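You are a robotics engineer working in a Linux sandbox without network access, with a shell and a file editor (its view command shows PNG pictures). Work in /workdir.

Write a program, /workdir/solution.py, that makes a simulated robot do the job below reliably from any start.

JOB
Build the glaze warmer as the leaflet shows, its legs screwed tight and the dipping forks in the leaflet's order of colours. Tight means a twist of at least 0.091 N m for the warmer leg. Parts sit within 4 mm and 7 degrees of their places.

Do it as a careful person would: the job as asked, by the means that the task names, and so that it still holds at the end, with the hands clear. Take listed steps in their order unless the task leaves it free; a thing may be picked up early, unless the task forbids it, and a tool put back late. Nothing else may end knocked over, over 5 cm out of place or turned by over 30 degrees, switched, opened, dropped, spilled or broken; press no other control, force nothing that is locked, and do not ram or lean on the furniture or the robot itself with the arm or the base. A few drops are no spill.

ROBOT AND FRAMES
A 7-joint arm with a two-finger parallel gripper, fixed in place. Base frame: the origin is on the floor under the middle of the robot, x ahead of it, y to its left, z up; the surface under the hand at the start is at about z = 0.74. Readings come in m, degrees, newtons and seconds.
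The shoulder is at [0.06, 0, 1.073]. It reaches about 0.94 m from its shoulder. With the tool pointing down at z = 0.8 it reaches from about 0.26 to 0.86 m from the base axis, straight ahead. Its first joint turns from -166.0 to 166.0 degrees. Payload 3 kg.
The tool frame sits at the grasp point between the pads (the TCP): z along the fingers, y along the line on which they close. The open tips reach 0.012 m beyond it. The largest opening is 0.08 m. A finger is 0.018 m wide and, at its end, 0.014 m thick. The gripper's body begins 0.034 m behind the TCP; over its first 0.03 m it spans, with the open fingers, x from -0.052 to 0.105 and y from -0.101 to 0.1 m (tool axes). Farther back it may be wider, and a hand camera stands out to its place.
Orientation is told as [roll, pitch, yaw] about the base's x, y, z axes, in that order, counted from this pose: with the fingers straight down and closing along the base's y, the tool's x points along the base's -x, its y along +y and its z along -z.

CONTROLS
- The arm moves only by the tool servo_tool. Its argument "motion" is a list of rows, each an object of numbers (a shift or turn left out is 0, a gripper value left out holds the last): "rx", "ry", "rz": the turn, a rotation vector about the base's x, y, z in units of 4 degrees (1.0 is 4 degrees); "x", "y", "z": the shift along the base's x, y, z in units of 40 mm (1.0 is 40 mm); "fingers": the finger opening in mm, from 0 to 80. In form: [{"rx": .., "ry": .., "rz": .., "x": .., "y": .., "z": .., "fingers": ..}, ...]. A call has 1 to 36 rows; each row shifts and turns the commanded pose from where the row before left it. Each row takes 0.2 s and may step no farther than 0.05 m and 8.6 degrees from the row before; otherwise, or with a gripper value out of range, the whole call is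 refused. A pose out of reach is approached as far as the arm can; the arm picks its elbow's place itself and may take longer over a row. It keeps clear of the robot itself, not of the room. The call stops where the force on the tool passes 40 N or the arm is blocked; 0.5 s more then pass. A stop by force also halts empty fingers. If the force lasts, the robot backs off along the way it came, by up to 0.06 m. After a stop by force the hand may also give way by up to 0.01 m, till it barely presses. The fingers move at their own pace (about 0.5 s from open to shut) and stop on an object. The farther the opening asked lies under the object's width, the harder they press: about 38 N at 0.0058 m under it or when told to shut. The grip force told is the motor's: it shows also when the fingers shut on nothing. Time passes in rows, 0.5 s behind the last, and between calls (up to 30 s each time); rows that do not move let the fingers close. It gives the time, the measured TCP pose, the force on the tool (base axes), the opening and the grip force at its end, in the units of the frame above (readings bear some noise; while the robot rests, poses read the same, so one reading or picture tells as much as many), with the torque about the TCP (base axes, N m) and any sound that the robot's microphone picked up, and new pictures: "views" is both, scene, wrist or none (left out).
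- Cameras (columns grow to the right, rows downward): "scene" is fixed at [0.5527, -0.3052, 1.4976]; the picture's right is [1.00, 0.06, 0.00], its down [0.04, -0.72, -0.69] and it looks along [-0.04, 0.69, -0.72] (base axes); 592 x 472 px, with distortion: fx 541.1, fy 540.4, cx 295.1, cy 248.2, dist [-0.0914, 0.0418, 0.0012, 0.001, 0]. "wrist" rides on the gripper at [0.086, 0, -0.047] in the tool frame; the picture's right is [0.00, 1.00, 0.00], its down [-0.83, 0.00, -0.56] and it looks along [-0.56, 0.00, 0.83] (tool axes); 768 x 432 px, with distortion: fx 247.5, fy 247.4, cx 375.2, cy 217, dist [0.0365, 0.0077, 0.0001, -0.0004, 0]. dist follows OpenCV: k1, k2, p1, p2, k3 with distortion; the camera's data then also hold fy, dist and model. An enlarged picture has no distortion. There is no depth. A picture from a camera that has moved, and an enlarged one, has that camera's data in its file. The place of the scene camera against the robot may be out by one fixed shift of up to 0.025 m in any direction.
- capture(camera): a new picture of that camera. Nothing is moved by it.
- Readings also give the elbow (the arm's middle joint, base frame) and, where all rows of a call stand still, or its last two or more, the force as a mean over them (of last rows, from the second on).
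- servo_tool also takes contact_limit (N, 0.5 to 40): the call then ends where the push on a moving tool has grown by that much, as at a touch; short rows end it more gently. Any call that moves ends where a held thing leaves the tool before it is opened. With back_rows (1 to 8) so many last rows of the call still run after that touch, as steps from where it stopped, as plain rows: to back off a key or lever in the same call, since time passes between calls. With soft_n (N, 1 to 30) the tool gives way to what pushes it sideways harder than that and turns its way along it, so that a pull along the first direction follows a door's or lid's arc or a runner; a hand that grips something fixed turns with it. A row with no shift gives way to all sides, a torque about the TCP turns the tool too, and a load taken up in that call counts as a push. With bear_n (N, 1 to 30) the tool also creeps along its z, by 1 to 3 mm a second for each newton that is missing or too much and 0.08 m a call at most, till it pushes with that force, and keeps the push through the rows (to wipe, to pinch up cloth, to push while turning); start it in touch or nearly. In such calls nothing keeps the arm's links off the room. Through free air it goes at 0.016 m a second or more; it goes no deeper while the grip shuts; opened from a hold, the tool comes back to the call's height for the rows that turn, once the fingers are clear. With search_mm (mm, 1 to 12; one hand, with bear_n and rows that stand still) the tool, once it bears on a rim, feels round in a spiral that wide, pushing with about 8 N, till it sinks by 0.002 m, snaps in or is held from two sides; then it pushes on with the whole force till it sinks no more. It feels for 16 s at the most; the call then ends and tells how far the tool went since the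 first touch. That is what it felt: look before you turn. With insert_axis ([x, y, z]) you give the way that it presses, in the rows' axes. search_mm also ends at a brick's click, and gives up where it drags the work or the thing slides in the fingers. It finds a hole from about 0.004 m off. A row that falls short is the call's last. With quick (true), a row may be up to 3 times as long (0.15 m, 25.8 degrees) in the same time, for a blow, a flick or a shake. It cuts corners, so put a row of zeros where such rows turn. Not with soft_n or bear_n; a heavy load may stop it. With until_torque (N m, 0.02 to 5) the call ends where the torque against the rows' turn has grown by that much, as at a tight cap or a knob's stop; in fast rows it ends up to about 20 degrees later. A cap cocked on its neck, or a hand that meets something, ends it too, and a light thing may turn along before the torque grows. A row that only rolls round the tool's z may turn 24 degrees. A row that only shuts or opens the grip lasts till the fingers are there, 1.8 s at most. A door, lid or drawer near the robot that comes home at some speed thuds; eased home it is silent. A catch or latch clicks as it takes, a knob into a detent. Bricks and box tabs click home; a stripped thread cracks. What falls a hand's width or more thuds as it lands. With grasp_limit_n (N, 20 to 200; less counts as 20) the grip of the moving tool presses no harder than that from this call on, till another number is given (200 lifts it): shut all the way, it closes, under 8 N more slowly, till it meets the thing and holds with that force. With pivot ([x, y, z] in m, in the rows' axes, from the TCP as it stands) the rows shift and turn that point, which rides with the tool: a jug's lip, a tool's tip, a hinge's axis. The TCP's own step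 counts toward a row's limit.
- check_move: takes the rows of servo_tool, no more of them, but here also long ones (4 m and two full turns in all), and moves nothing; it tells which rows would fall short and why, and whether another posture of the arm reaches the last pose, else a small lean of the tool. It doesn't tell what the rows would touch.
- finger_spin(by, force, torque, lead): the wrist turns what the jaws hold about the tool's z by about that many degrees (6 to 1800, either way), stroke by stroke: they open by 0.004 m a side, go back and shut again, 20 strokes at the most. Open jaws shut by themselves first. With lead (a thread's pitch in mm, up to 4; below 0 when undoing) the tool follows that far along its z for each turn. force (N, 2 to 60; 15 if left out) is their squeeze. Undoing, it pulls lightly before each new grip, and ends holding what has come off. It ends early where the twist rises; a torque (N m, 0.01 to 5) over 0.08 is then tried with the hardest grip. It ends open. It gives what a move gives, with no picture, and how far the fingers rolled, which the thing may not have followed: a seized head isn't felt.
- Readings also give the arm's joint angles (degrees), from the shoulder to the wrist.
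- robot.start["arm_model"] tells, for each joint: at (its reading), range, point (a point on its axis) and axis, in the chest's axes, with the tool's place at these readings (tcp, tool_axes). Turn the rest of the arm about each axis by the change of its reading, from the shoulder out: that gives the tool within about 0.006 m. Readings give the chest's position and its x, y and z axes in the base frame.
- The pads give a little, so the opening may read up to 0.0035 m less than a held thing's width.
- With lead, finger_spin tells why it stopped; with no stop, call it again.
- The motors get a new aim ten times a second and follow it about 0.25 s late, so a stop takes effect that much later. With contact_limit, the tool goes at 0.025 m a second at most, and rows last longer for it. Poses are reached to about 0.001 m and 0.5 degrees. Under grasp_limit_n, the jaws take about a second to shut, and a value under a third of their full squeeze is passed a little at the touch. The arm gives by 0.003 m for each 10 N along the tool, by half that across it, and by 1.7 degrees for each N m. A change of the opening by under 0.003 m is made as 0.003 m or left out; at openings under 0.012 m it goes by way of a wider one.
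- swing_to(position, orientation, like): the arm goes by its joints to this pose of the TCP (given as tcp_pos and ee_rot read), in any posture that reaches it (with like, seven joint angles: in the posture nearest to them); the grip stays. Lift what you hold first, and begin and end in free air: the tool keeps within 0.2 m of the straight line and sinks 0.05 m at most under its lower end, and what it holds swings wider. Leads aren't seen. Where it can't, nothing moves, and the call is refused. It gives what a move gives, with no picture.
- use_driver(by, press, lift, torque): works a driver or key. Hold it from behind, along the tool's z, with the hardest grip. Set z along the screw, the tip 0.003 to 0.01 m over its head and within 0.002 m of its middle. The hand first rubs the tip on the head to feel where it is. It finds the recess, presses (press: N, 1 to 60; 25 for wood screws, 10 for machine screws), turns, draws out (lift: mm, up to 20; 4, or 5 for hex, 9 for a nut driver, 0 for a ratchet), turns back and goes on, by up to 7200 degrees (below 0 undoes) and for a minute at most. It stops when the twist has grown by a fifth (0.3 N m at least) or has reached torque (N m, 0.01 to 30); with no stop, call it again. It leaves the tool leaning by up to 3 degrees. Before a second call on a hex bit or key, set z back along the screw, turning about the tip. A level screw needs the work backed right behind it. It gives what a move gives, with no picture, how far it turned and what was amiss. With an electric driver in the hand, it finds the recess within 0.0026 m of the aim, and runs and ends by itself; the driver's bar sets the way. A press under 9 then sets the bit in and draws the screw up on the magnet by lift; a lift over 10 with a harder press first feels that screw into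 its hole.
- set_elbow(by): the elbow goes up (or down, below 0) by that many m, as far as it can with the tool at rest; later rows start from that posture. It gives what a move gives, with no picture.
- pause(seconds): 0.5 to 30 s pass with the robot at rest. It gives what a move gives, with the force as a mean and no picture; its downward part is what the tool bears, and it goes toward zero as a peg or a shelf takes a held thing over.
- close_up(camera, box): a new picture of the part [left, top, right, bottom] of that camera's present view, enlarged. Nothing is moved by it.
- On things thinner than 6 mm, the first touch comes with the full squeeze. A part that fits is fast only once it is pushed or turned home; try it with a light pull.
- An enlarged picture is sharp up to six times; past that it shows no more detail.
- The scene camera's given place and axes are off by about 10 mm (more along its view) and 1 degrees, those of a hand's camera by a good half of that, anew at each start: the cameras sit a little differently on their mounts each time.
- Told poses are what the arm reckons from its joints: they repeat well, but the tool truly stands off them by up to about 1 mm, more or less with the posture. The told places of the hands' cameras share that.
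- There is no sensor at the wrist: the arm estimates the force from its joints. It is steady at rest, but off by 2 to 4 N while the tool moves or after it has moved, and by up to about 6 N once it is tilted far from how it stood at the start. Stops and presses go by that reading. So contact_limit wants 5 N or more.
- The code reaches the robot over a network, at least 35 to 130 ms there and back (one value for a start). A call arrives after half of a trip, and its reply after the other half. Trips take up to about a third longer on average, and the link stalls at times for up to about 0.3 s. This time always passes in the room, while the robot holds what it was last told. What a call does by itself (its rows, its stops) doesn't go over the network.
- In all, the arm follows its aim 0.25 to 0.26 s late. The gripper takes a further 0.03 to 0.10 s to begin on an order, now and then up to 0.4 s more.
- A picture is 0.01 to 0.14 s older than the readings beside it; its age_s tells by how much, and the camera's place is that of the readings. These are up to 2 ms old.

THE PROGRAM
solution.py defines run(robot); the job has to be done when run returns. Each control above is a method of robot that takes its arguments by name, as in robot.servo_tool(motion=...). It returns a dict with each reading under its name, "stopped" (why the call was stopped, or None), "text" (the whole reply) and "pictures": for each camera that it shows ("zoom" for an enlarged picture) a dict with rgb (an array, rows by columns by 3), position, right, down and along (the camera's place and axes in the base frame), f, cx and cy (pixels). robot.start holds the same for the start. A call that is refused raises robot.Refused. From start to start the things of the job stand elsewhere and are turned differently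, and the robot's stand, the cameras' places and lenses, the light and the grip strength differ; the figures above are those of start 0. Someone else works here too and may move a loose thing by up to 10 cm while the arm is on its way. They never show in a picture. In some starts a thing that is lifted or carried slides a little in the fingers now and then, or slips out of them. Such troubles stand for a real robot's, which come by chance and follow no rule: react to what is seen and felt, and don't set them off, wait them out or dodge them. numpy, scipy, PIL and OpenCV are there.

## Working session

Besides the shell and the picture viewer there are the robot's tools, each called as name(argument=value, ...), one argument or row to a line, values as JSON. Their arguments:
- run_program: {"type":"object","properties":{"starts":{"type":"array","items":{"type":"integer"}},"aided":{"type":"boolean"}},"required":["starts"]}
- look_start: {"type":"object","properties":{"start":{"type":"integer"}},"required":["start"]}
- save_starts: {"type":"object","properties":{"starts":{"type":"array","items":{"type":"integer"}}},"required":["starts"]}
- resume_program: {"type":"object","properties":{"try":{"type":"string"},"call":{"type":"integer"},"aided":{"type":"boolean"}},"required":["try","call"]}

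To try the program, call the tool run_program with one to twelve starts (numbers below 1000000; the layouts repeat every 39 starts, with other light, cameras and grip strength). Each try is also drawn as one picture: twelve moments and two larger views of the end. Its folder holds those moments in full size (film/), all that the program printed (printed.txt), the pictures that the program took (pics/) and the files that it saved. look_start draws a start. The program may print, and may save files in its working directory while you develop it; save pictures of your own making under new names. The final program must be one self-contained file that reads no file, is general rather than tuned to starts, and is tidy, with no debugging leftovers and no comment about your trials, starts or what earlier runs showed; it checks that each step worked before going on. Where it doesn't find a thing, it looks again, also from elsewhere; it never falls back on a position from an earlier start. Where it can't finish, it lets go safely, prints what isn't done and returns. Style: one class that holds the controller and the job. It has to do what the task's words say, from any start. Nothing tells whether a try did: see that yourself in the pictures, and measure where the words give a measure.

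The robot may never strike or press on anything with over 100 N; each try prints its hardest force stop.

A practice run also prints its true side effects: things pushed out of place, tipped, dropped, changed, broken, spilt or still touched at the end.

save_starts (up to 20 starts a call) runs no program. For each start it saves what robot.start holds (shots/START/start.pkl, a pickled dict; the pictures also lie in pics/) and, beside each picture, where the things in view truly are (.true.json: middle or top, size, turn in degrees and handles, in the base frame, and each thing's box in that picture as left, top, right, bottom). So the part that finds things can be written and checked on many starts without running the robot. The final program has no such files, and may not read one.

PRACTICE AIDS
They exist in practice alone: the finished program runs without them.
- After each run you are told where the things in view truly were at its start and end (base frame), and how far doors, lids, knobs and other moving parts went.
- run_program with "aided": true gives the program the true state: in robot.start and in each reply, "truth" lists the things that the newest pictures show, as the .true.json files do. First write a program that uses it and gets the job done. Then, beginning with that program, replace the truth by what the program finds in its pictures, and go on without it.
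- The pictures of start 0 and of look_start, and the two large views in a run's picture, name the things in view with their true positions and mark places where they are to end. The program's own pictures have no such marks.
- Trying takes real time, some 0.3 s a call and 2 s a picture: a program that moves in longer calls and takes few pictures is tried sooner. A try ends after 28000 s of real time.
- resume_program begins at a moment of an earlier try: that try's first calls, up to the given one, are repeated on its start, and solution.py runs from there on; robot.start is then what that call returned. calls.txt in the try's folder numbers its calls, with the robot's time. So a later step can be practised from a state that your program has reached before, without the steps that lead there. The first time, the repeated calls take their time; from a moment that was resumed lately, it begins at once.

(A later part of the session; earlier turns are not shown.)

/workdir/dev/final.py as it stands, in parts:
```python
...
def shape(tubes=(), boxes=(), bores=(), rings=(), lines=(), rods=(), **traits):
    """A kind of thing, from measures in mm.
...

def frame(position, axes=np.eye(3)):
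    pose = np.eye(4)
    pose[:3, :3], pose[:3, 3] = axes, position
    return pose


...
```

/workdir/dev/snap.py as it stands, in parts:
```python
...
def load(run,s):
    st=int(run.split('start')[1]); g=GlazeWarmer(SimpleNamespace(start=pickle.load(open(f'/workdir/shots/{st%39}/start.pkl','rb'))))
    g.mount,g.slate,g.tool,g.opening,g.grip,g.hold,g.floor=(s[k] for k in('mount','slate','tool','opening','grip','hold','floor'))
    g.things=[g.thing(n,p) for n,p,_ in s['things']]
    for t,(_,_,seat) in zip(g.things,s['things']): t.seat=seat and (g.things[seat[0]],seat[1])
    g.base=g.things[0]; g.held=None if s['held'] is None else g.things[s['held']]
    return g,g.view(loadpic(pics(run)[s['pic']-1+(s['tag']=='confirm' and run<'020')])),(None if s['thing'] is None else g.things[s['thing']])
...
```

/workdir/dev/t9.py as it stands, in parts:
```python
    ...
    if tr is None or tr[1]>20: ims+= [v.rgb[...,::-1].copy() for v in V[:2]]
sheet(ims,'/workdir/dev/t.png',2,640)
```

run_program(
  starts=[1000,1001,1002,1003,1004,1005,1006,1007,1008,1009,1010,1011],
)

```text
start 1000: the program ran to its end; ended at 907 s after 358 calls; force stops 0; side effects: none; picture: runs/039_start1000/film.png
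truly, at the start (base frame, m): warmer base middle [0.418, 0.38, 0.758], turned -45.0 degrees; candle holder middle [0.303, 0.544, 0.759], turned -7.0 degrees; tealight middle [0.248, 0.588, 0.758], turned -45.0 degrees; wind screen middle [0.202, 0.711, 0.766], turned 48.0 degrees; top plate middle [0.34, 0.658, 0.766], turned -45.0 degrees; glaze pot middle [0.744, 0.291, 0.775], turned -47.0 degrees; glaze pot lid middle [0.474, 0.561, 0.765], turned 130.0 degrees; dip cup middle [0.594, 0.258, 0.767], turned -45.0 degrees; dip cup middle [0.677, 0.18, 0.767], turned -131.0 degrees; blue dipping fork middle [0.584, 0.133, 0.811], turned -45.0 degrees; green dipping fork middle [0.521, 0.197, 0.811], turned -45.0 degrees; yellow dipping fork middle [0.616, 0.101, 0.811], turned -45.0 degrees; pink dipping fork middle [0.553, 0.165, 0.811], turned -45.0 degrees; warmer leg middle [0.142, 0.581, 0.798], turned -45.0 degrees; warmer leg middle [0.174, 0.549, 0.798], turned -45.0 degrees; warmer leg middle [0.205, 0.517, 0.798], turned -45.0 degrees
truly, at the end (base frame, m): warmer base middle [0.416, 0.377, 0.758], turned -45.0 degrees; top plate middle [0.39, 0.403, 0.829], turned -45.0 degrees; glaze pot middle [0.359, 0.434, 0.842], turned -44.0 degrees; glaze pot lid middle [0.377, 0.417, 0.877], turned 105.0 degrees; dip cup middle [0.455, 0.291, 0.776], turned 170.0 degrees; dip cup middle [0.503, 0.338, 0.776], turned -136.0 degrees; blue dipping fork middle [0.402, 0.331, 0.83], turned 9.0 degrees; green dipping fork middle [0.421, 0.351, 0.83], turned 7.0 degrees; yellow dipping fork middle [0.441, 0.371, 0.83], turned -11.0 degrees; pink dipping fork middle [0.461, 0.391, 0.83], turned -21.0 degrees; warmer leg middle [0.316, 0.415, 0.799], turned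 13.0 degrees; warmer leg middle [0.377, 0.355, 0.799], turned -10.0 degrees; warmer leg middle [0.437, 0.416, 0.799], turned -10.0 degrees; beech work board middle [0.457, 0.418, 0.745], turned -45.0 degrees; fork block middle [0.568, 0.149, 0.781], turned -46.0 degrees; leg block middle [0.189, 0.534, 0.758], turned -45.0 degrees
The glaze warmer is built.

start 1001: the program ran to its end; ended at 925 s after 356 calls; force stops 0; side effects: none; picture: runs/039_start1001/film.png
truly, at the start (base frame, m): warmer base middle [0.467, 0.347, 0.758], turned -46.0 degrees; candle holder middle [0.352, 0.501, 0.759], turned -46.0 degrees; tealight middle [0.298, 0.556, 0.758], turned -46.0 degrees; wind screen middle [0.218, 0.654, 0.766], turned 19.0 degrees; top plate middle [0.391, 0.626, 0.766], turned -46.0 degrees; glaze pot middle [0.77, 0.271, 0.775], turned 158.0 degrees; glaze pot lid middle [0.551, 0.472, 0.765], turned -121.0 degrees; dip cup middle [0.643, 0.225, 0.767], turned -46.0 degrees; dip cup middle [0.738, 0.115, 0.767], turned 20.0 degrees; blue dipping fork middle [0.632, 0.1, 0.811], turned -46.0 degrees; green dipping fork middle [0.569, 0.164, 0.811], turned -46.0 degrees; yellow dipping fork middle [0.664, 0.067, 0.811], turned -46.0 degrees; pink dipping fork middle [0.601, 0.132, 0.811], turned -46.0 degrees; warmer leg middle [0.192, 0.55, 0.798], turned -46.0 degrees; warmer leg middle [0.224, 0.518, 0.798], turned -46.0 degrees; warmer leg middle [0.255, 0.486, 0.798], turned -46.0 degrees
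truly, at the end (base frame, m): warmer base middle [0.466, 0.345, 0.758], turned -45.0 degrees; wind screen middle [0.426, 0.383, 0.782], turned -16.0 degrees; top plate middle [0.441, 0.371, 0.829], turned -45.0 degrees; glaze pot middle [0.409, 0.403, 0.842], turned -46.0 degrees; glaze pot lid middle [0.427, 0.385, 0.877], turned 83.0 degrees; dip cup middle [0.505, 0.258, 0.776], turned 159.0 degrees; dip cup middle [0.553, 0.306, 0.776], turned -45.0 degrees; blue dipping fork middle [0.453, 0.299, 0.83], turned 9.0 degrees; green dipping fork middle [0.472, 0.319, 0.83], turned -2.0 degrees; yellow dipping fork middle [0.492, 0.339, 0.83], turned -20.0 degrees; pink dipping fork middle [0.512, 0.359, 0.83], turned -10.0 degrees; warmer leg middle [0.366, 0.383, 0.799], turned 5.0 degrees; warmer leg middle [0.427, 0.444, 0.799], turned -5.0 degrees; warmer leg middle [0.427, 0.323, 0.799], turned -15.0 degrees; warmer leg middle [0.488, 0.384, 0.799], turned -15.0 degrees; beech work board middle [0.507, 0.386, 0.745], turned -46.0 degrees
The glaze warmer is built.

start 1002: the program ran to its end; ended at 993 s after 410 calls; force stops 0; side effects: none; picture: runs/039_start1002/film.png
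truly, at the start (base frame, m): warmer base middle [0.534, 0.421, 0.758], turned -45.0 degrees; candle holder middle [0.375, 0.621, 0.759], turned -8.0 degrees; tealight middle [0.365, 0.775, 0.758], turned -14.0 degrees; wind screen middle [0.278, 0.713, 0.766], turned 45.0 degrees; top plate middle [0.454, 0.699, 0.766], turned -45.0 degrees; glaze pot middle [0.878, 0.342, 0.775], turned 150.0 degrees; glaze pot lid middle [0.656, 0.508, 0.765], turned 36.0 degrees; dip cup middle [0.755, 0.313, 0.767], turned 73.0 degrees; dip cup middle [0.817, 0.17, 0.767], turned -149.0 degrees; blue dipping fork middle [0.702, 0.175, 0.811], turned -45.0 degrees; green dipping fork middle [0.638, 0.239, 0.811], turned -45.0 degrees; yellow dipping fork middle [0.734, 0.143, 0.811], turned -45.0 degrees; pink dipping fork middle [0.67, 0.207, 0.811], turned -45.0 degrees; warmer leg middle [0.256, 0.62, 0.798], turned -45.0 degrees; warmer leg middle [0.288, 0.589, 0.798], turned -45.0 degrees; warmer leg middle [0.32, 0.557, 0.798], turned -45.0 degrees
truly, at the end (base frame, m): warmer base middle [0.532, 0.42, 0.758], turned -45.0 degrees; wind screen middle [0.493, 0.458, 0.782], turned 21.0 degrees; top plate middle [0.508, 0.446, 0.829], turned -45.0 degrees; glaze pot middle [0.477, 0.477, 0.842], turned -45.0 degrees; glaze pot lid middle [0.495, 0.459, 0.877], turned 90.0 degrees; dip cup middle [0.572, 0.333, 0.776], turned -62.0 degrees; dip cup middle [0.622, 0.381, 0.776], turned -23.0 degrees; blue dipping fork middle [0.52, 0.373, 0.83], turned 0.0 degrees; green dipping fork middle [0.54, 0.394, 0.83], turned -10.0 degrees; yellow dipping fork middle [0.559, 0.414, 0.83], turned -19.0 degrees; pink dipping fork middle [0.579, 0.434, 0.83], turned -21.0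 degrees; warmer leg middle [0.433, 0.459, 0.799], turned 22.0 degrees; warmer leg middle [0.494, 0.398, 0.799], turned -31.0 degrees; warmer leg middle [0.554, 0.459, 0.799], turned -32.0 degrees; beech work board middle [0.573, 0.46, 0.745], turned -45.0 degrees; fork block middle [0.686, 0.191, 0.781], turned -45.0 degrees
Trying again, as the plate slipped out of the fingers.
The glaze warmer is built.

start 1003: the program ran to its end; ended at 918 s after 356 calls; force stops 0; side effects: none; picture: runs/039_start1003/film.png
truly, at the start (base frame, m): warmer base middle [0.458, 0.428, 0.758], turned -44.0 degrees; candle holder middle [0.34, 0.578, 0.759], turned -44.0 degrees; tealight middle [0.284, 0.633, 0.758], turned -44.0 degrees; wind screen middle [0.225, 0.69, 0.766], turned -44.0 degrees; top plate middle [0.375, 0.705, 0.766], turned -44.0 degrees; glaze pot middle [0.819, 0.302, 0.775], turned -51.0 degrees; glaze pot lid middle [0.515, 0.607, 0.765], turned 0.0 degrees; dip cup middle [0.686, 0.269, 0.767], turned 95.0 degrees; dip cup middle [0.748, 0.181, 0.767], turned 145.0 degrees; blue dipping fork middle [0.628, 0.184, 0.811], turned -44.0 degrees; green dipping fork middle [0.564, 0.247, 0.811], turned -44.0 degrees; yellow dipping fork middle [0.66, 0.152, 0.811], turned -44.0 degrees; pink dipping fork middle [0.596, 0.215, 0.811], turned -44.0 degrees; warmer leg middle [0.178, 0.625, 0.798], turned -44.0 degrees; warmer leg middle [0.21, 0.593, 0.798], turned -44.0 degrees; warmer leg middle [0.243, 0.562, 0.798], turned -44.0 degrees
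truly, at the end (base frame, m): warmer base middle [0.457, 0.426, 0.758], turned -44.0 degrees; top plate middle [0.432, 0.451, 0.829], turned -45.0 degrees; glaze pot middle [0.401, 0.483, 0.842], turned -44.0 degrees; glaze pot lid middle [0.418, 0.466, 0.877], turned -24.0 degrees; dip cup middle [0.498, 0.339, 0.776], turned 51.0 degrees; dip cup middle [0.545, 0.388, 0.776], turned 91.0 degrees; blue dipping fork middle [0.444, 0.379, 0.83], turned 0.0 degrees; green dipping fork middle [0.463, 0.399, 0.83], turned 1.0 degrees; yellow dipping fork middle [0.483, 0.419, 0.83], turned -8.0 degrees; pink dipping fork middle [0.503, 0.439, 0.83], turned -19.0 degrees; warmer leg middle [0.357, 0.464, 0.799], turned 14.0 degrees; warmer leg middle [0.418, 0.404, 0.799], turned -26.0 degrees; warmer leg middle [0.479, 0.465, 0.799], turned -25.0 degrees; beech work board middle [0.496, 0.467, 0.745], turned -44.0 degrees; fork block middle [0.612, 0.199, 0.781], turned -44.0 degrees; leg block middle [0.227, 0.577, 0.758], turned -44.0 degrees
The glaze warmer is built.

start 1004: the program ran to its end; ended at 1056 s after 406 calls; force stops 0; side effects: none; picture: runs/039_start1004/film.png
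truly, at the start (base frame, m): warmer base middle [0.535, 0.259, 0.758], turned 136.0 degrees; candle holder middle [0.383, 0.43, 0.759], turned 138.0 degrees; tealight middle [0.355, 0.482, 0.758], turned -44.0 degrees; wind screen middle [0.313, 0.605, 0.766], turned -165.0 degrees; top plate middle [0.446, 0.554, 0.766], turned -44.0 degrees; glaze pot middle [0.914, 0.162, 0.775], turned -62.0 degrees; glaze pot lid middle [0.582, 0.415, 0.765], turned -151.0 degrees; dip cup middle [0.805, 0.063, 0.767], turned -7.0 degrees; dip cup middle [0.771, 0.231, 0.767], turned 122.0 degrees; blue dipping fork middle [0.701, 0.033, 0.811], turned -44.0 degrees; green dipping fork middle [0.637, 0.096, 0.811], turned -44.0 degrees; yellow dipping fork middle [0.733, 0.002, 0.811], turned -44.0 degrees; pink dipping fork middle [0.669, 0.065, 0.811], turned -44.0 degrees; warmer leg middle [0.25, 0.473, 0.798], turned -44.0 degrees; warmer leg middle [0.282, 0.441, 0.798], turned -44.0 degrees; warmer leg middle [0.314, 0.41, 0.798], turned -44.0 degrees
truly, at the end (base frame, m): warmer base middle [0.534, 0.258, 0.758], turned 135.0 degrees; top plate middle [0.56, 0.232, 0.829], turned 135.0 degrees; glaze pot middle [0.593, 0.2, 0.842], turned 135.0 degrees; glaze pot lid middle [0.574, 0.218, 0.877], turned -165.0 degrees; dip cup middle [0.447, 0.297, 0.776], turned 99.0 degrees; dip cup middle [0.494, 0.346, 0.776], turned -142.0 degrees; blue dipping fork middle [0.548, 0.302, 0.83], turned 1.0 degrees; green dipping fork middle [0.528, 0.282, 0.83], turned -9.0 degrees; yellow dipping fork middle [0.508, 0.263, 0.83], turned -19.0 degrees; pink dipping fork middle [0.489, 0.243, 0.83], turned -9.0 degrees; warmer leg middle [0.513, 0.219, 0.799], turned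 -2.0 degrees; warmer leg middle [0.573, 0.28, 0.799], turned -44.0 degrees; warmer leg middle [0.574, 0.159, 0.799], turned -144.0 degrees; beech work board middle [0.568, 0.316, 0.745], turned -44.0 degrees; fork block middle [0.685, 0.049, 0.781], turned -44.0 degrees; leg block middle [0.298, 0.425, 0.758], turned -45.0 degrees
Trying again, as the holder slipped out of the fingers.
The glaze warmer is built.

start 1005: the program ran to its end; ended at 965 s after 364 calls; force stops 0; side effects: none; picture: runs/039_start1005/film.png
truly, at the start (base frame, m): warmer base middle [0.533, 0.272, 0.758], turned -45.0 degrees; candle holder middle [0.431, 0.414, 0.759], turned -73.0 degrees; tealight middle [0.363, 0.481, 0.758], turned -45.0 degrees; wind screen middle [0.305, 0.596, 0.766], turned 11.0 degrees; top plate middle [0.456, 0.551, 0.766], turned -45.0 degrees; glaze pot middle [0.801, 0.214, 0.775], turned 143.0 degrees; glaze pot lid middle [0.657, 0.397, 0.765], turned -19.0 degrees; dip cup middle [0.913, 0.152, 0.767], turned -129.0 degrees; dip cup middle [0.743, 0.108, 0.767], turned -76.0 degrees; blue dipping fork middle [0.699, 0.025, 0.811], turned -45.0 degrees; green dipping fork middle [0.636, 0.089, 0.811], turned -45.0 degrees; yellow dipping fork middle [0.731, -0.007, 0.811], turned -45.0 degrees; pink dipping fork middle [0.668, 0.057, 0.811], turned -45.0 degrees; warmer leg middle [0.258, 0.474, 0.798], turned -45.0 degrees; warmer leg middle [0.289, 0.442, 0.798], turned -45.0 degrees; warmer leg middle [0.321, 0.41, 0.798], turned -45.0 degrees
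truly, at the end (base frame, m): warmer base middle [0.534, 0.272, 0.758], turned -45.0 degrees; top plate middle [0.508, 0.298, 0.829], turned -45.0 degrees; glaze pot middle [0.477, 0.33, 0.842], turned -46.0 degrees; glaze pot lid middle [0.494, 0.311, 0.877], turned -4.0 degrees; dip cup middle [0.621, 0.232, 0.776], turned 15.0 degrees; dip cup middle [0.572, 0.184, 0.776], turned -121.0 degrees; blue dipping fork middle [0.52, 0.225, 0.83], turned 8.0 degrees; green dipping fork middle [0.539, 0.246, 0.83], turned -21.0 degrees; yellow dipping fork middle [0.559, 0.266, 0.83], turned -20.0 degrees; pink dipping fork middle [0.58, 0.285, 0.83], turned -11.0 degrees; warmer leg middle [0.434, 0.311, 0.799], turned 11.0 degrees; warmer leg middle [0.495, 0.372, 0.799], turned -21.0 degrees; warmer leg middle [0.495, 0.25, 0.799], turned -29.0 degrees; warmer leg middle [0.556, 0.311, 0.799], turned -26.0 degrees; beech work board middle [0.573, 0.311, 0.745], turned -45.0 degrees; fork block middle [0.684, 0.041, 0.781], turned -46.0 degrees
The glaze warmer is built.

start 1006: the program ran to its end; ended at 932 s after 353 calls; force stops 0; side effects: none; picture: runs/039_start1006/film.png
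truly, at the start (base frame, m): warmer base middle [0.499, 0.456, 0.758], turned -45.0 degrees; candle holder middle [0.377, 0.598, 0.759], turned 38.0 degrees; tealight middle [0.343, 0.685, 0.758], turned 136.0 degrees; wind screen middle [0.25, 0.759, 0.766], turned 159.0 degrees; top plate middle [0.419, 0.734, 0.766], turned -45.0 degrees; glaze pot middle [0.775, 0.383, 0.775], turned 106.0 degrees; glaze pot lid middle [0.659, 0.52, 0.765], turned 161.0 degrees; dip cup middle [0.675, 0.336, 0.767], turned -45.0 degrees; dip cup middle [0.709, 0.263, 0.767], turned -38.0 degrees; blue dipping fork middle [0.666, 0.21, 0.811], turned -45.0 degrees; green dipping fork middle [0.603, 0.274, 0.811], turned -45.0 degrees; yellow dipping fork middle [0.698, 0.179, 0.811], turned -45.0 degrees; pink dipping fork middle [0.635, 0.242, 0.811], turned -45.0 degrees; warmer leg middle [0.221, 0.656, 0.798], turned -45.0 degrees; warmer leg middle [0.253, 0.624, 0.798], turned -45.0 degrees; warmer leg middle [0.285, 0.592, 0.798], turned -45.0 degrees
truly, at the end (base frame, m): warmer base middle [0.498, 0.455, 0.758], turned -44.0 degrees; top plate middle [0.472, 0.479, 0.829], turned -45.0 degrees; glaze pot middle [0.441, 0.51, 0.842], turned -44.0 degrees; glaze pot lid middle [0.459, 0.492, 0.877], turned 167.0 degrees; dip cup middle [0.538, 0.368, 0.776], turned 171.0 degrees; dip cup middle [0.587, 0.416, 0.776], turned -62.0 degrees; blue dipping fork middle [0.485, 0.407, 0.83], turned 1.0 degrees; green dipping fork middle [0.504, 0.427, 0.83], turned 1.0 degrees; yellow dipping fork middle [0.524, 0.447, 0.83], turned -20.0 degrees; pink dipping fork middle [0.544, 0.467, 0.83], turned -20.0 degrees; warmer leg middle [0.398, 0.493, 0.799], turned 13.0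 degrees; warmer leg middle [0.458, 0.554, 0.799], turned -20.0 degrees; warmer leg middle [0.459, 0.433, 0.799], turned -11.0 degrees; warmer leg middle [0.519, 0.494, 0.799], turned -27.0 degrees; beech work board middle [0.538, 0.495, 0.745], turned -45.0 degrees; fork block middle [0.651, 0.226, 0.781], turned -45.0 degrees
The glaze warmer is built.

start 1007: the program ran to its end; ended at 946 s after 371 calls; force stops 0; side effects: none; picture: runs/039_start1007/film.png
truly, at the start (base frame, m): warmer base middle [0.552, 0.375, 0.758], turned -46.0 degrees; candle holder middle [0.438, 0.529, 0.759], turned -46.0 degrees; tealight middle [0.376, 0.564, 0.758], turned 13.0 degrees; wind screen middle [0.322, 0.699, 0.766], turned 49.0 degrees; top plate middle [0.477, 0.654, 0.766], turned -46.0 degrees; glaze pot middle [0.854, 0.285, 0.775], turned 105.0 degrees; glaze pot lid middle [0.674, 0.452, 0.765], turned 116.0 degrees; dip cup middle [0.743, 0.22, 0.767], turned -25.0 degrees; dip cup middle [0.836, 0.123, 0.767], turned -137.0 degrees; blue dipping fork middle [0.716, 0.126, 0.811], turned -46.0 degrees; green dipping fork middle [0.653, 0.191, 0.811], turned -46.0 degrees; yellow dipping fork middle [0.747, 0.094, 0.811], turned -46.0 degrees; pink dipping fork middle [0.684, 0.159, 0.811], turned -46.0 degrees; warmer leg middle [0.278, 0.579, 0.798], turned -46.0 degrees; warmer leg middle [0.309, 0.547, 0.798], turned -46.0 degrees; warmer leg middle [0.34, 0.515, 0.798], turned -46.0 degrees
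truly, at the end (base frame, m): warmer base middle [0.551, 0.374, 0.758], turned -46.0 degrees; top plate middle [0.525, 0.4, 0.829], turned -46.0 degrees; glaze pot middle [0.495, 0.432, 0.842], turned -45.0 degrees; glaze pot lid middle [0.513, 0.415, 0.877], turned 89.0 degrees; dip cup middle [0.59, 0.285, 0.776], turned -121.0 degrees; dip cup middle [0.638, 0.333, 0.776], turned 57.0 degrees; blue dipping fork middle [0.536, 0.327, 0.83], turned 7.0 degrees; green dipping fork middle [0.556, 0.347, 0.83], turned -1.0 degrees; yellow dipping fork middle [0.576, 0.366, 0.83], turned -21.0 degrees; pink dipping fork middle [0.596, 0.386, 0.83], turned -11.0 degrees; warmer leg middle [0.452, 0.414, 0.799], turned 17.0 degrees; warmer leg middle [0.512, 0.353, 0.799], turned -22.0 degrees; warmer leg middle [0.573, 0.413, 0.799], turned -23.0 degrees; beech work board middle [0.592, 0.413, 0.745], turned -46.0 degrees; fork block middle [0.7, 0.143, 0.781], turned -46.0 degrees; leg block middle [0.325, 0.531, 0.758], turned -46.0 degrees
The glaze warmer is built.

start 1008: the program ran to its end; ended at 971 s after 382 calls; force stops 0; side effects: none; picture: runs/039_start1008/film.png
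truly, at the start (base frame, m): warmer base middle [0.499, 0.449, 0.758], turned -46.0 degrees; candle holder middle [0.386, 0.604, 0.759], turned -46.0 degrees; tealight middle [0.332, 0.66, 0.758], turned -46.0 degrees; wind screen middle [0.294, 0.784, 0.766], turned -69.0 degrees; top plate middle [0.426, 0.729, 0.766], turned -46.0 degrees; glaze pot middle [0.868, 0.328, 0.775], turned 152.0 degrees; glaze pot lid middle [0.628, 0.514, 0.765], turned 32.0 degrees; dip cup middle [0.792, 0.255, 0.767], turned -146.0 degrees; dip cup middle [0.709, 0.391, 0.767], turned 34.0 degrees; blue dipping fork middle [0.66, 0.199, 0.811], turned -46.0 degrees; green dipping fork middle [0.598, 0.264, 0.811], turned -46.0 degrees; yellow dipping fork middle [0.691, 0.166, 0.811], turned -46.0 degrees; pink dipping fork middle [0.629, 0.232, 0.811], turned -46.0 degrees; warmer leg middle [0.226, 0.656, 0.798], turned -46.0 degrees; warmer leg middle [0.257, 0.623, 0.798], turned -46.0 degrees; warmer leg middle [0.288, 0.59, 0.798], turned -46.0 degrees
truly, at the end (base frame, m): warmer base middle [0.497, 0.447, 0.758], turned -46.0 degrees; wind screen middle [0.458, 0.485, 0.782], turned -104.0 degrees; top plate middle [0.472, 0.473, 0.829], turned -46.0 degrees; glaze pot middle [0.441, 0.505, 0.842], turned -46.0 degrees; glaze pot lid middle [0.458, 0.487, 0.877], turned 16.0 degrees; dip cup middle [0.584, 0.406, 0.776], turned 33.0 degrees; dip cup middle [0.535, 0.359, 0.776], turned -51.0 degrees; blue dipping fork middle [0.483, 0.401, 0.83], turned 7.0 degrees; green dipping fork middle [0.503, 0.421, 0.83], turned 8.0 degrees; yellow dipping fork middle [0.523, 0.44, 0.83], turned -11.0 degrees; pink dipping fork middle [0.543, 0.46, 0.83], turned -23.0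 degrees; warmer leg middle [0.397, 0.487, 0.799], turned 6.0 degrees; warmer leg middle [0.459, 0.547, 0.799], turned -9.0 degrees; warmer leg middle [0.458, 0.425, 0.799], turned -12.0 degrees; warmer leg middle [0.519, 0.485, 0.799], turned -15.0 degrees; beech work board middle [0.539, 0.487, 0.745], turned -46.0 degrees
The glaze warmer is built.

start 1009: the program ran to its end; ended at 905 s after 353 calls; force stops 0; side effects: none; picture: runs/039_start1009/film.png
truly, at the start (base frame, m): warmer base middle [0.461, 0.348, 0.758], turned -46.0 degrees; candle holder middle [0.346, 0.501, 0.759], turned -46.0 degrees; tealight middle [0.282, 0.701, 0.758], turned -60.0 degrees; wind screen middle [0.21, 0.644, 0.766], turned 59.0 degrees; top plate middle [0.384, 0.627, 0.766], turned -46.0 degrees; glaze pot middle [0.765, 0.26, 0.775], turned 162.0 degrees; glaze pot lid middle [0.607, 0.449, 0.765], turned -27.0 degrees; dip cup middle [0.611, 0.227, 0.767], turned -13.0 degrees; dip cup middle [0.733, 0.127, 0.767], turned 146.0 degrees; blue dipping fork middle [0.626, 0.1, 0.811], turned -46.0 degrees; green dipping fork middle [0.563, 0.165, 0.811], turned -46.0 degrees; yellow dipping fork middle [0.657, 0.068, 0.811], turned -46.0 degrees; pink dipping fork middle [0.594, 0.132, 0.811], turned -46.0 degrees; warmer leg middle [0.185, 0.551, 0.798], turned -46.0 degrees; warmer leg middle [0.217, 0.518, 0.798], turned -46.0 degrees; warmer leg middle [0.248, 0.486, 0.798], turned -46.0 degrees
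truly, at the end (base frame, m): warmer base middle [0.461, 0.346, 0.758], turned -45.0 degrees; top plate middle [0.436, 0.372, 0.829], turned -46.0 degrees; glaze pot middle [0.406, 0.403, 0.842], turned -45.0 degrees; glaze pot lid middle [0.424, 0.386, 0.877], turned -3.0 degrees; dip cup middle [0.5, 0.258, 0.776], turned -69.0 degrees; dip cup middle [0.548, 0.306, 0.776], turned 152.0 degrees; blue dipping fork middle [0.447, 0.299, 0.83], turned 8.0 degrees; green dipping fork middle [0.467, 0.319, 0.83], turned -11.0 degrees; yellow dipping fork middle [0.487, 0.339, 0.83], turned -20.0 degrees; pink dipping fork middle [0.507, 0.358, 0.83], turned -11.0 degrees; warmer leg middle [0.361, 0.386, 0.799], turned 7.0 degrees; warmer leg middle [0.422, 0.324, 0.799], turned -17.0 degrees; warmer leg middle [0.483, 0.385, 0.799], turned -19.0 degrees; beech work board middle [0.5, 0.386, 0.745], turned -46.0 degrees; fork block middle [0.61, 0.116, 0.781], turned -46.0 degrees; leg block middle [0.233, 0.502, 0.758], turned -46.0 degrees
The glaze warmer is built.

start 1010: the program ran to its end; ended at 942 s after 370 calls; force stops 0; side effects: none; picture: runs/039_start1010/film.png
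truly, at the start (base frame, m): warmer base middle [0.499, 0.244, 0.758], turned -45.0 degrees; candle holder middle [0.35, 0.445, 0.759], turned -172.0 degrees; tealight middle [0.315, 0.581, 0.758], turned -102.0 degrees; wind screen middle [0.269, 0.509, 0.766], turned -45.0 degrees; top plate middle [0.419, 0.522, 0.766], turned -45.0 degrees; glaze pot middle [0.802, 0.145, 0.775], turned -45.0 degrees; glaze pot lid middle [0.622, 0.367, 0.765], turned -84.0 degrees; dip cup middle [0.675, 0.124, 0.767], turned -45.0 degrees; dip cup middle [0.723, 0.057, 0.767], turned 110.0 degrees; blue dipping fork middle [0.666, -0.002, 0.811], turned -45.0 degrees; green dipping fork middle [0.603, 0.062, 0.811], turned -45.0 degrees; yellow dipping fork middle [0.698, -0.034, 0.811], turned -45.0 degrees; pink dipping fork middle [0.635, 0.03, 0.811], turned -45.0 degrees; warmer leg middle [0.221, 0.444, 0.798], turned -45.0 degrees; warmer leg middle [0.253, 0.412, 0.798], turned -45.0 degrees; warmer leg middle [0.285, 0.38, 0.798], turned -45.0 degrees
truly, at the end (base frame, m): warmer base middle [0.497, 0.242, 0.758], turned -44.0 degrees; top plate middle [0.471, 0.268, 0.829], turned -45.0 degrees; glaze pot middle [0.441, 0.299, 0.842], turned -44.0 degrees; glaze pot lid middle [0.458, 0.282, 0.877], turned -68.0 degrees; dip cup middle [0.537, 0.156, 0.776], turned 161.0 degrees; dip cup middle [0.586, 0.204, 0.776], turned 96.0 degrees; blue dipping fork middle [0.483, 0.197, 0.83], turned 0.0 degrees; green dipping fork middle [0.503, 0.217, 0.83], turned -20.0 degrees; yellow dipping fork middle [0.522, 0.236, 0.83], turned -19.0 degrees; pink dipping fork middle [0.542, 0.256, 0.83], turned 0.0 degrees; warmer leg middle [0.397, 0.28, 0.799], turned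 5.0 degrees; warmer leg middle [0.458, 0.22, 0.799], turned -46.0 degrees; warmer leg middle [0.518, 0.282, 0.799], turned -41.0 degrees; beech work board middle [0.537, 0.283, 0.745], turned -45.0 degrees; fork block middle [0.651, 0.014, 0.781], turned -45.0 degrees; leg block middle [0.269, 0.396, 0.758], turned -45.0 degrees
Trying again, as the leg slid too far in the fingers.
The glaze warmer is built.

start 1011: the program ran to its end; ended at 938 s after 375 calls; force stops 0; side effects: none; picture: runs/039_start1011/film.png
truly, at the start (base frame, m): warmer base middle [0.571, 0.384, 0.758], turned -47.0 degrees; candle holder middle [0.429, 0.557, 0.759], turned -93.0 degrees; tealight middle [0.402, 0.626, 0.758], turned -131.0 degrees; wind screen middle [0.33, 0.682, 0.766], turned -134.0 degrees; top plate middle [0.503, 0.665, 0.766], turned -47.0 degrees; glaze pot middle [0.885, 0.265, 0.775], turned 110.0 degrees; glaze pot lid middle [0.733, 0.462, 0.765], turned -67.0 degrees; dip cup middle [0.73, 0.237, 0.767], turned -110.0 degrees; dip cup middle [0.845, 0.15, 0.767], turned 67.0 degrees; blue dipping fork middle [0.729, 0.132, 0.811], turned -47.0 degrees; green dipping fork middle [0.668, 0.198, 0.811], turned -47.0 degrees; yellow dipping fork middle [0.759, 0.099, 0.811], turned -47.0 degrees; pink dipping fork middle [0.698, 0.165, 0.811], turned -47.0 degrees; warmer leg middle [0.302, 0.596, 0.798], turned -47.0 degrees; warmer leg middle [0.333, 0.562, 0.798], turned -47.0 degrees; warmer leg middle [0.363, 0.529, 0.798], turned -47.0 degrees
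truly, at the end (base frame, m): warmer base middle [0.569, 0.383, 0.758], turned -47.0 degrees; wind screen middle [0.533, 0.423, 0.782], turned -155.0 degrees; top plate middle [0.545, 0.41, 0.829], turned -47.0 degrees; glaze pot middle [0.515, 0.443, 0.842], turned -47.0 degrees; glaze pot lid middle [0.531, 0.424, 0.877], turned -74.0 degrees; dip cup middle [0.606, 0.293, 0.776], turned 153.0 degrees; dip cup middle [0.655, 0.341, 0.776], turned -112.0 degrees; blue dipping fork middle [0.554, 0.339, 0.83], turned 4.0 degrees; green dipping fork middle [0.575, 0.357, 0.83], turned -5.0 degrees; yellow dipping fork middle [0.595, 0.376, 0.83], turned -24.0 degrees; pink dipping fork middle [0.615, 0.396, 0.83], turned -15.0 degrees; warmer leg middle [0.471, 0.425, 0.799], turned 21.0 degrees; warmer leg middle [0.53, 0.362, 0.799], turned -18.0 degrees; warmer leg middle [0.593, 0.421, 0.799], turned -20.0 degrees; beech work board middle [0.612, 0.421, 0.745], turned -47.0 degrees; fork block middle [0.714, 0.148, 0.781], turned -47.0 degrees
The glaze warmer is built.
```

```bash
cd /workdir; ls runs/039_start1004 runs/039_start1004/film; ls runs/039_start1004/pics | wc -l; ls runs/039_start1004/pics | head -5
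```

```text
runs/039_start1004:
calls.txt
film
film.png
pics
printed.txt
solution.py

runs/039_start1004/film:
00_0s.png
01_26s.png
02_92s.png
03_121s.png
04_165s.png
05_219s.png
06_327s.png
07_410s.png
08_524s.png
09_658s.png
10_908s.png
11_1056s.png
194
000_scene.json
000_scene.png
000_wrist.json
000_wrist.png
002_wrist.json
```

View /workdir/runs/039_start1004/film.png

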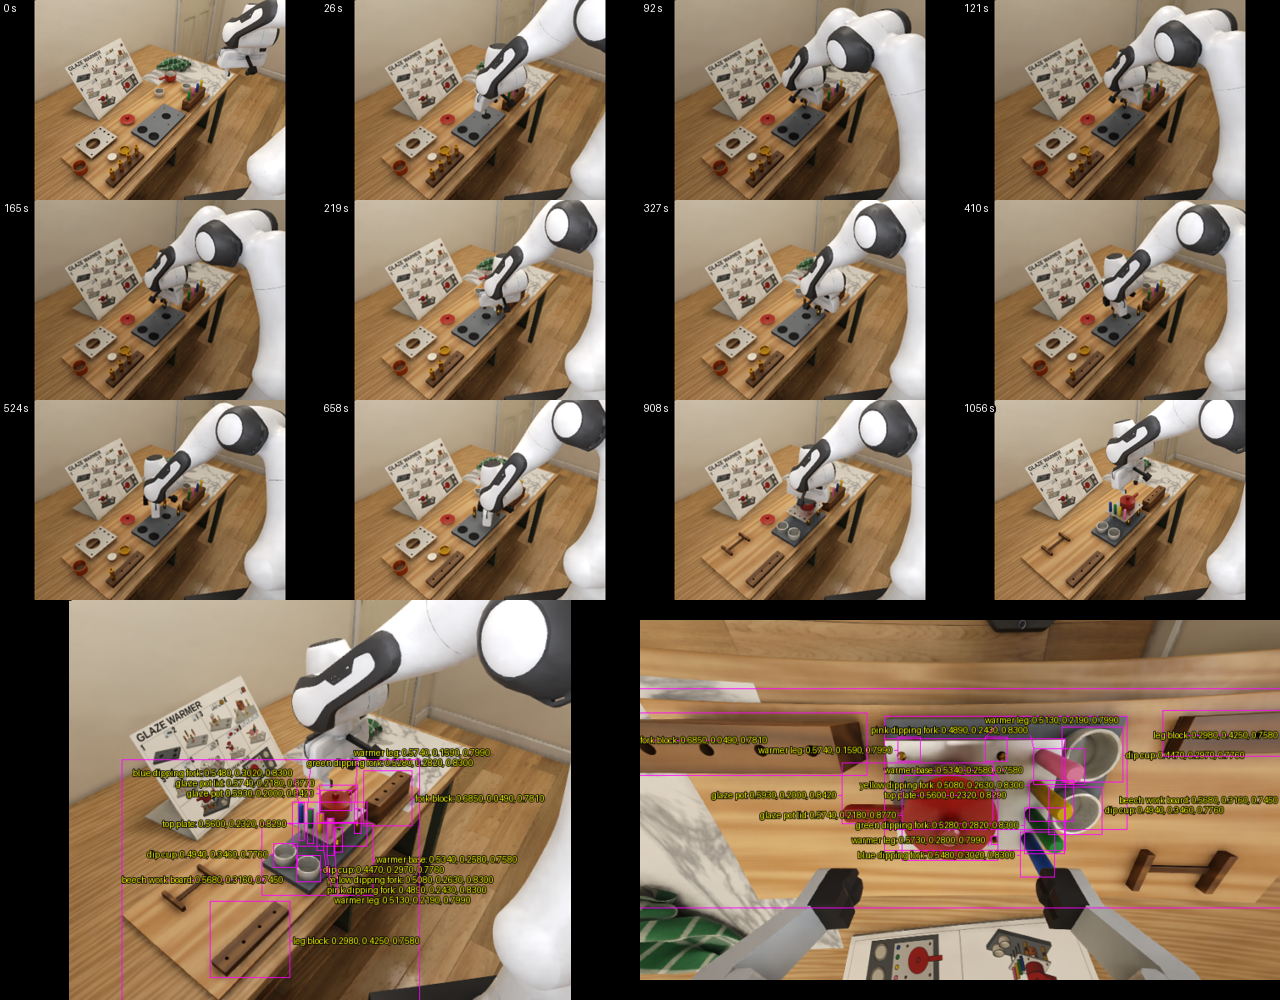

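```bash
cd /workdir; cat > dev/hid.py <<'E'
import sys,glob,json,numpy as np,cv2
run=sys.argv[1]; lids=json.loads(sys.argv[2]); tiles=[]
for s,(x,y) in lids.items():
    best=None
    for f in sorted(glob.glob(f'/workdir/runs/{run}_start{s}/pics/*zoom*.json')):
        j=json.load(open(f)); j=j.get('camera',j) if isinstance(j.get('camera'),dict) else j
        p=np.array(j['position']); R=np.array([j['right'],j['down'],j['along']])
        q=R@(np.array([x,y,0.785])-p)
        if q[2]<0.05 or q[2]>0.26: continue
        u,v=q[:2]/q[2]*j['f']+[j['cx'],j['cy']]
        im=cv2.imread(f[:-5]+'.png'); h,w=im.shape[:2]; r=int(0.05*j['f']/q[2])
        if not(r*.6<u<w-r*.6 and r*.6<v<h-r*.6): continue
        c=im[int(v)-6:int(v)+6,int(u)-6:int(u)+6].reshape(-1,3).mean(0)
        ring=[im[int(np.clip(v+r*.51*np.sin(a),0,h-1)),int(np.clip(u+r*.51*np.cos(a),0,w-1))] for a in np.linspace(0,6.28,24)]
        ring=np.array(ring,float); cop=np.mean(ring[:,2]>1.4*ring[:,1])
        if c[1]>0.7*c[2] and c.mean()>90 and cop>0.25 and (best is None or cop>=best[0]-0.1):
            pad=cv2.copyMakeBorder(im,r,r,r,r,cv2.BORDER_CONSTANT)
            best=(cop,cv2.resize(pad[int(v):int(v)+2*r,int(u):int(u)+2*r],(250,250)),f.split('/')[-1][:3])
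    t=best[1] if best else np.zeros((250,250,3),np.uint8)
    cv2.putText(t,f"{s} #{best[2] if best else '-'}",(4,16),0,0.5,(0,255,0),1); tiles.append(t)
while len(tiles)%4: tiles.append(0*tiles[0])
cv2.imwrite('/workdir/dev/t.png',np.vstack([np.hstack(tiles[i:i+4]) for i in range(0,len(tiles),4)]))
E
python dev/hid.py 039 '{"1000":[0.377,0.417],"1001":[0.427,0.385],"1002":[0.495,0.459],"1003":[0.418,0.466],"1004":[0.574,0.218],"1005":[0.494,0.311],"1006":[0.459,0.492],"1007":[0.513,0.415],"1008":[0.458,0.487],"1009":[0.424,0.386],"1010":[0.458,0.282],"1011":[0.531,0.424]}'
```

```text
(no output)
```

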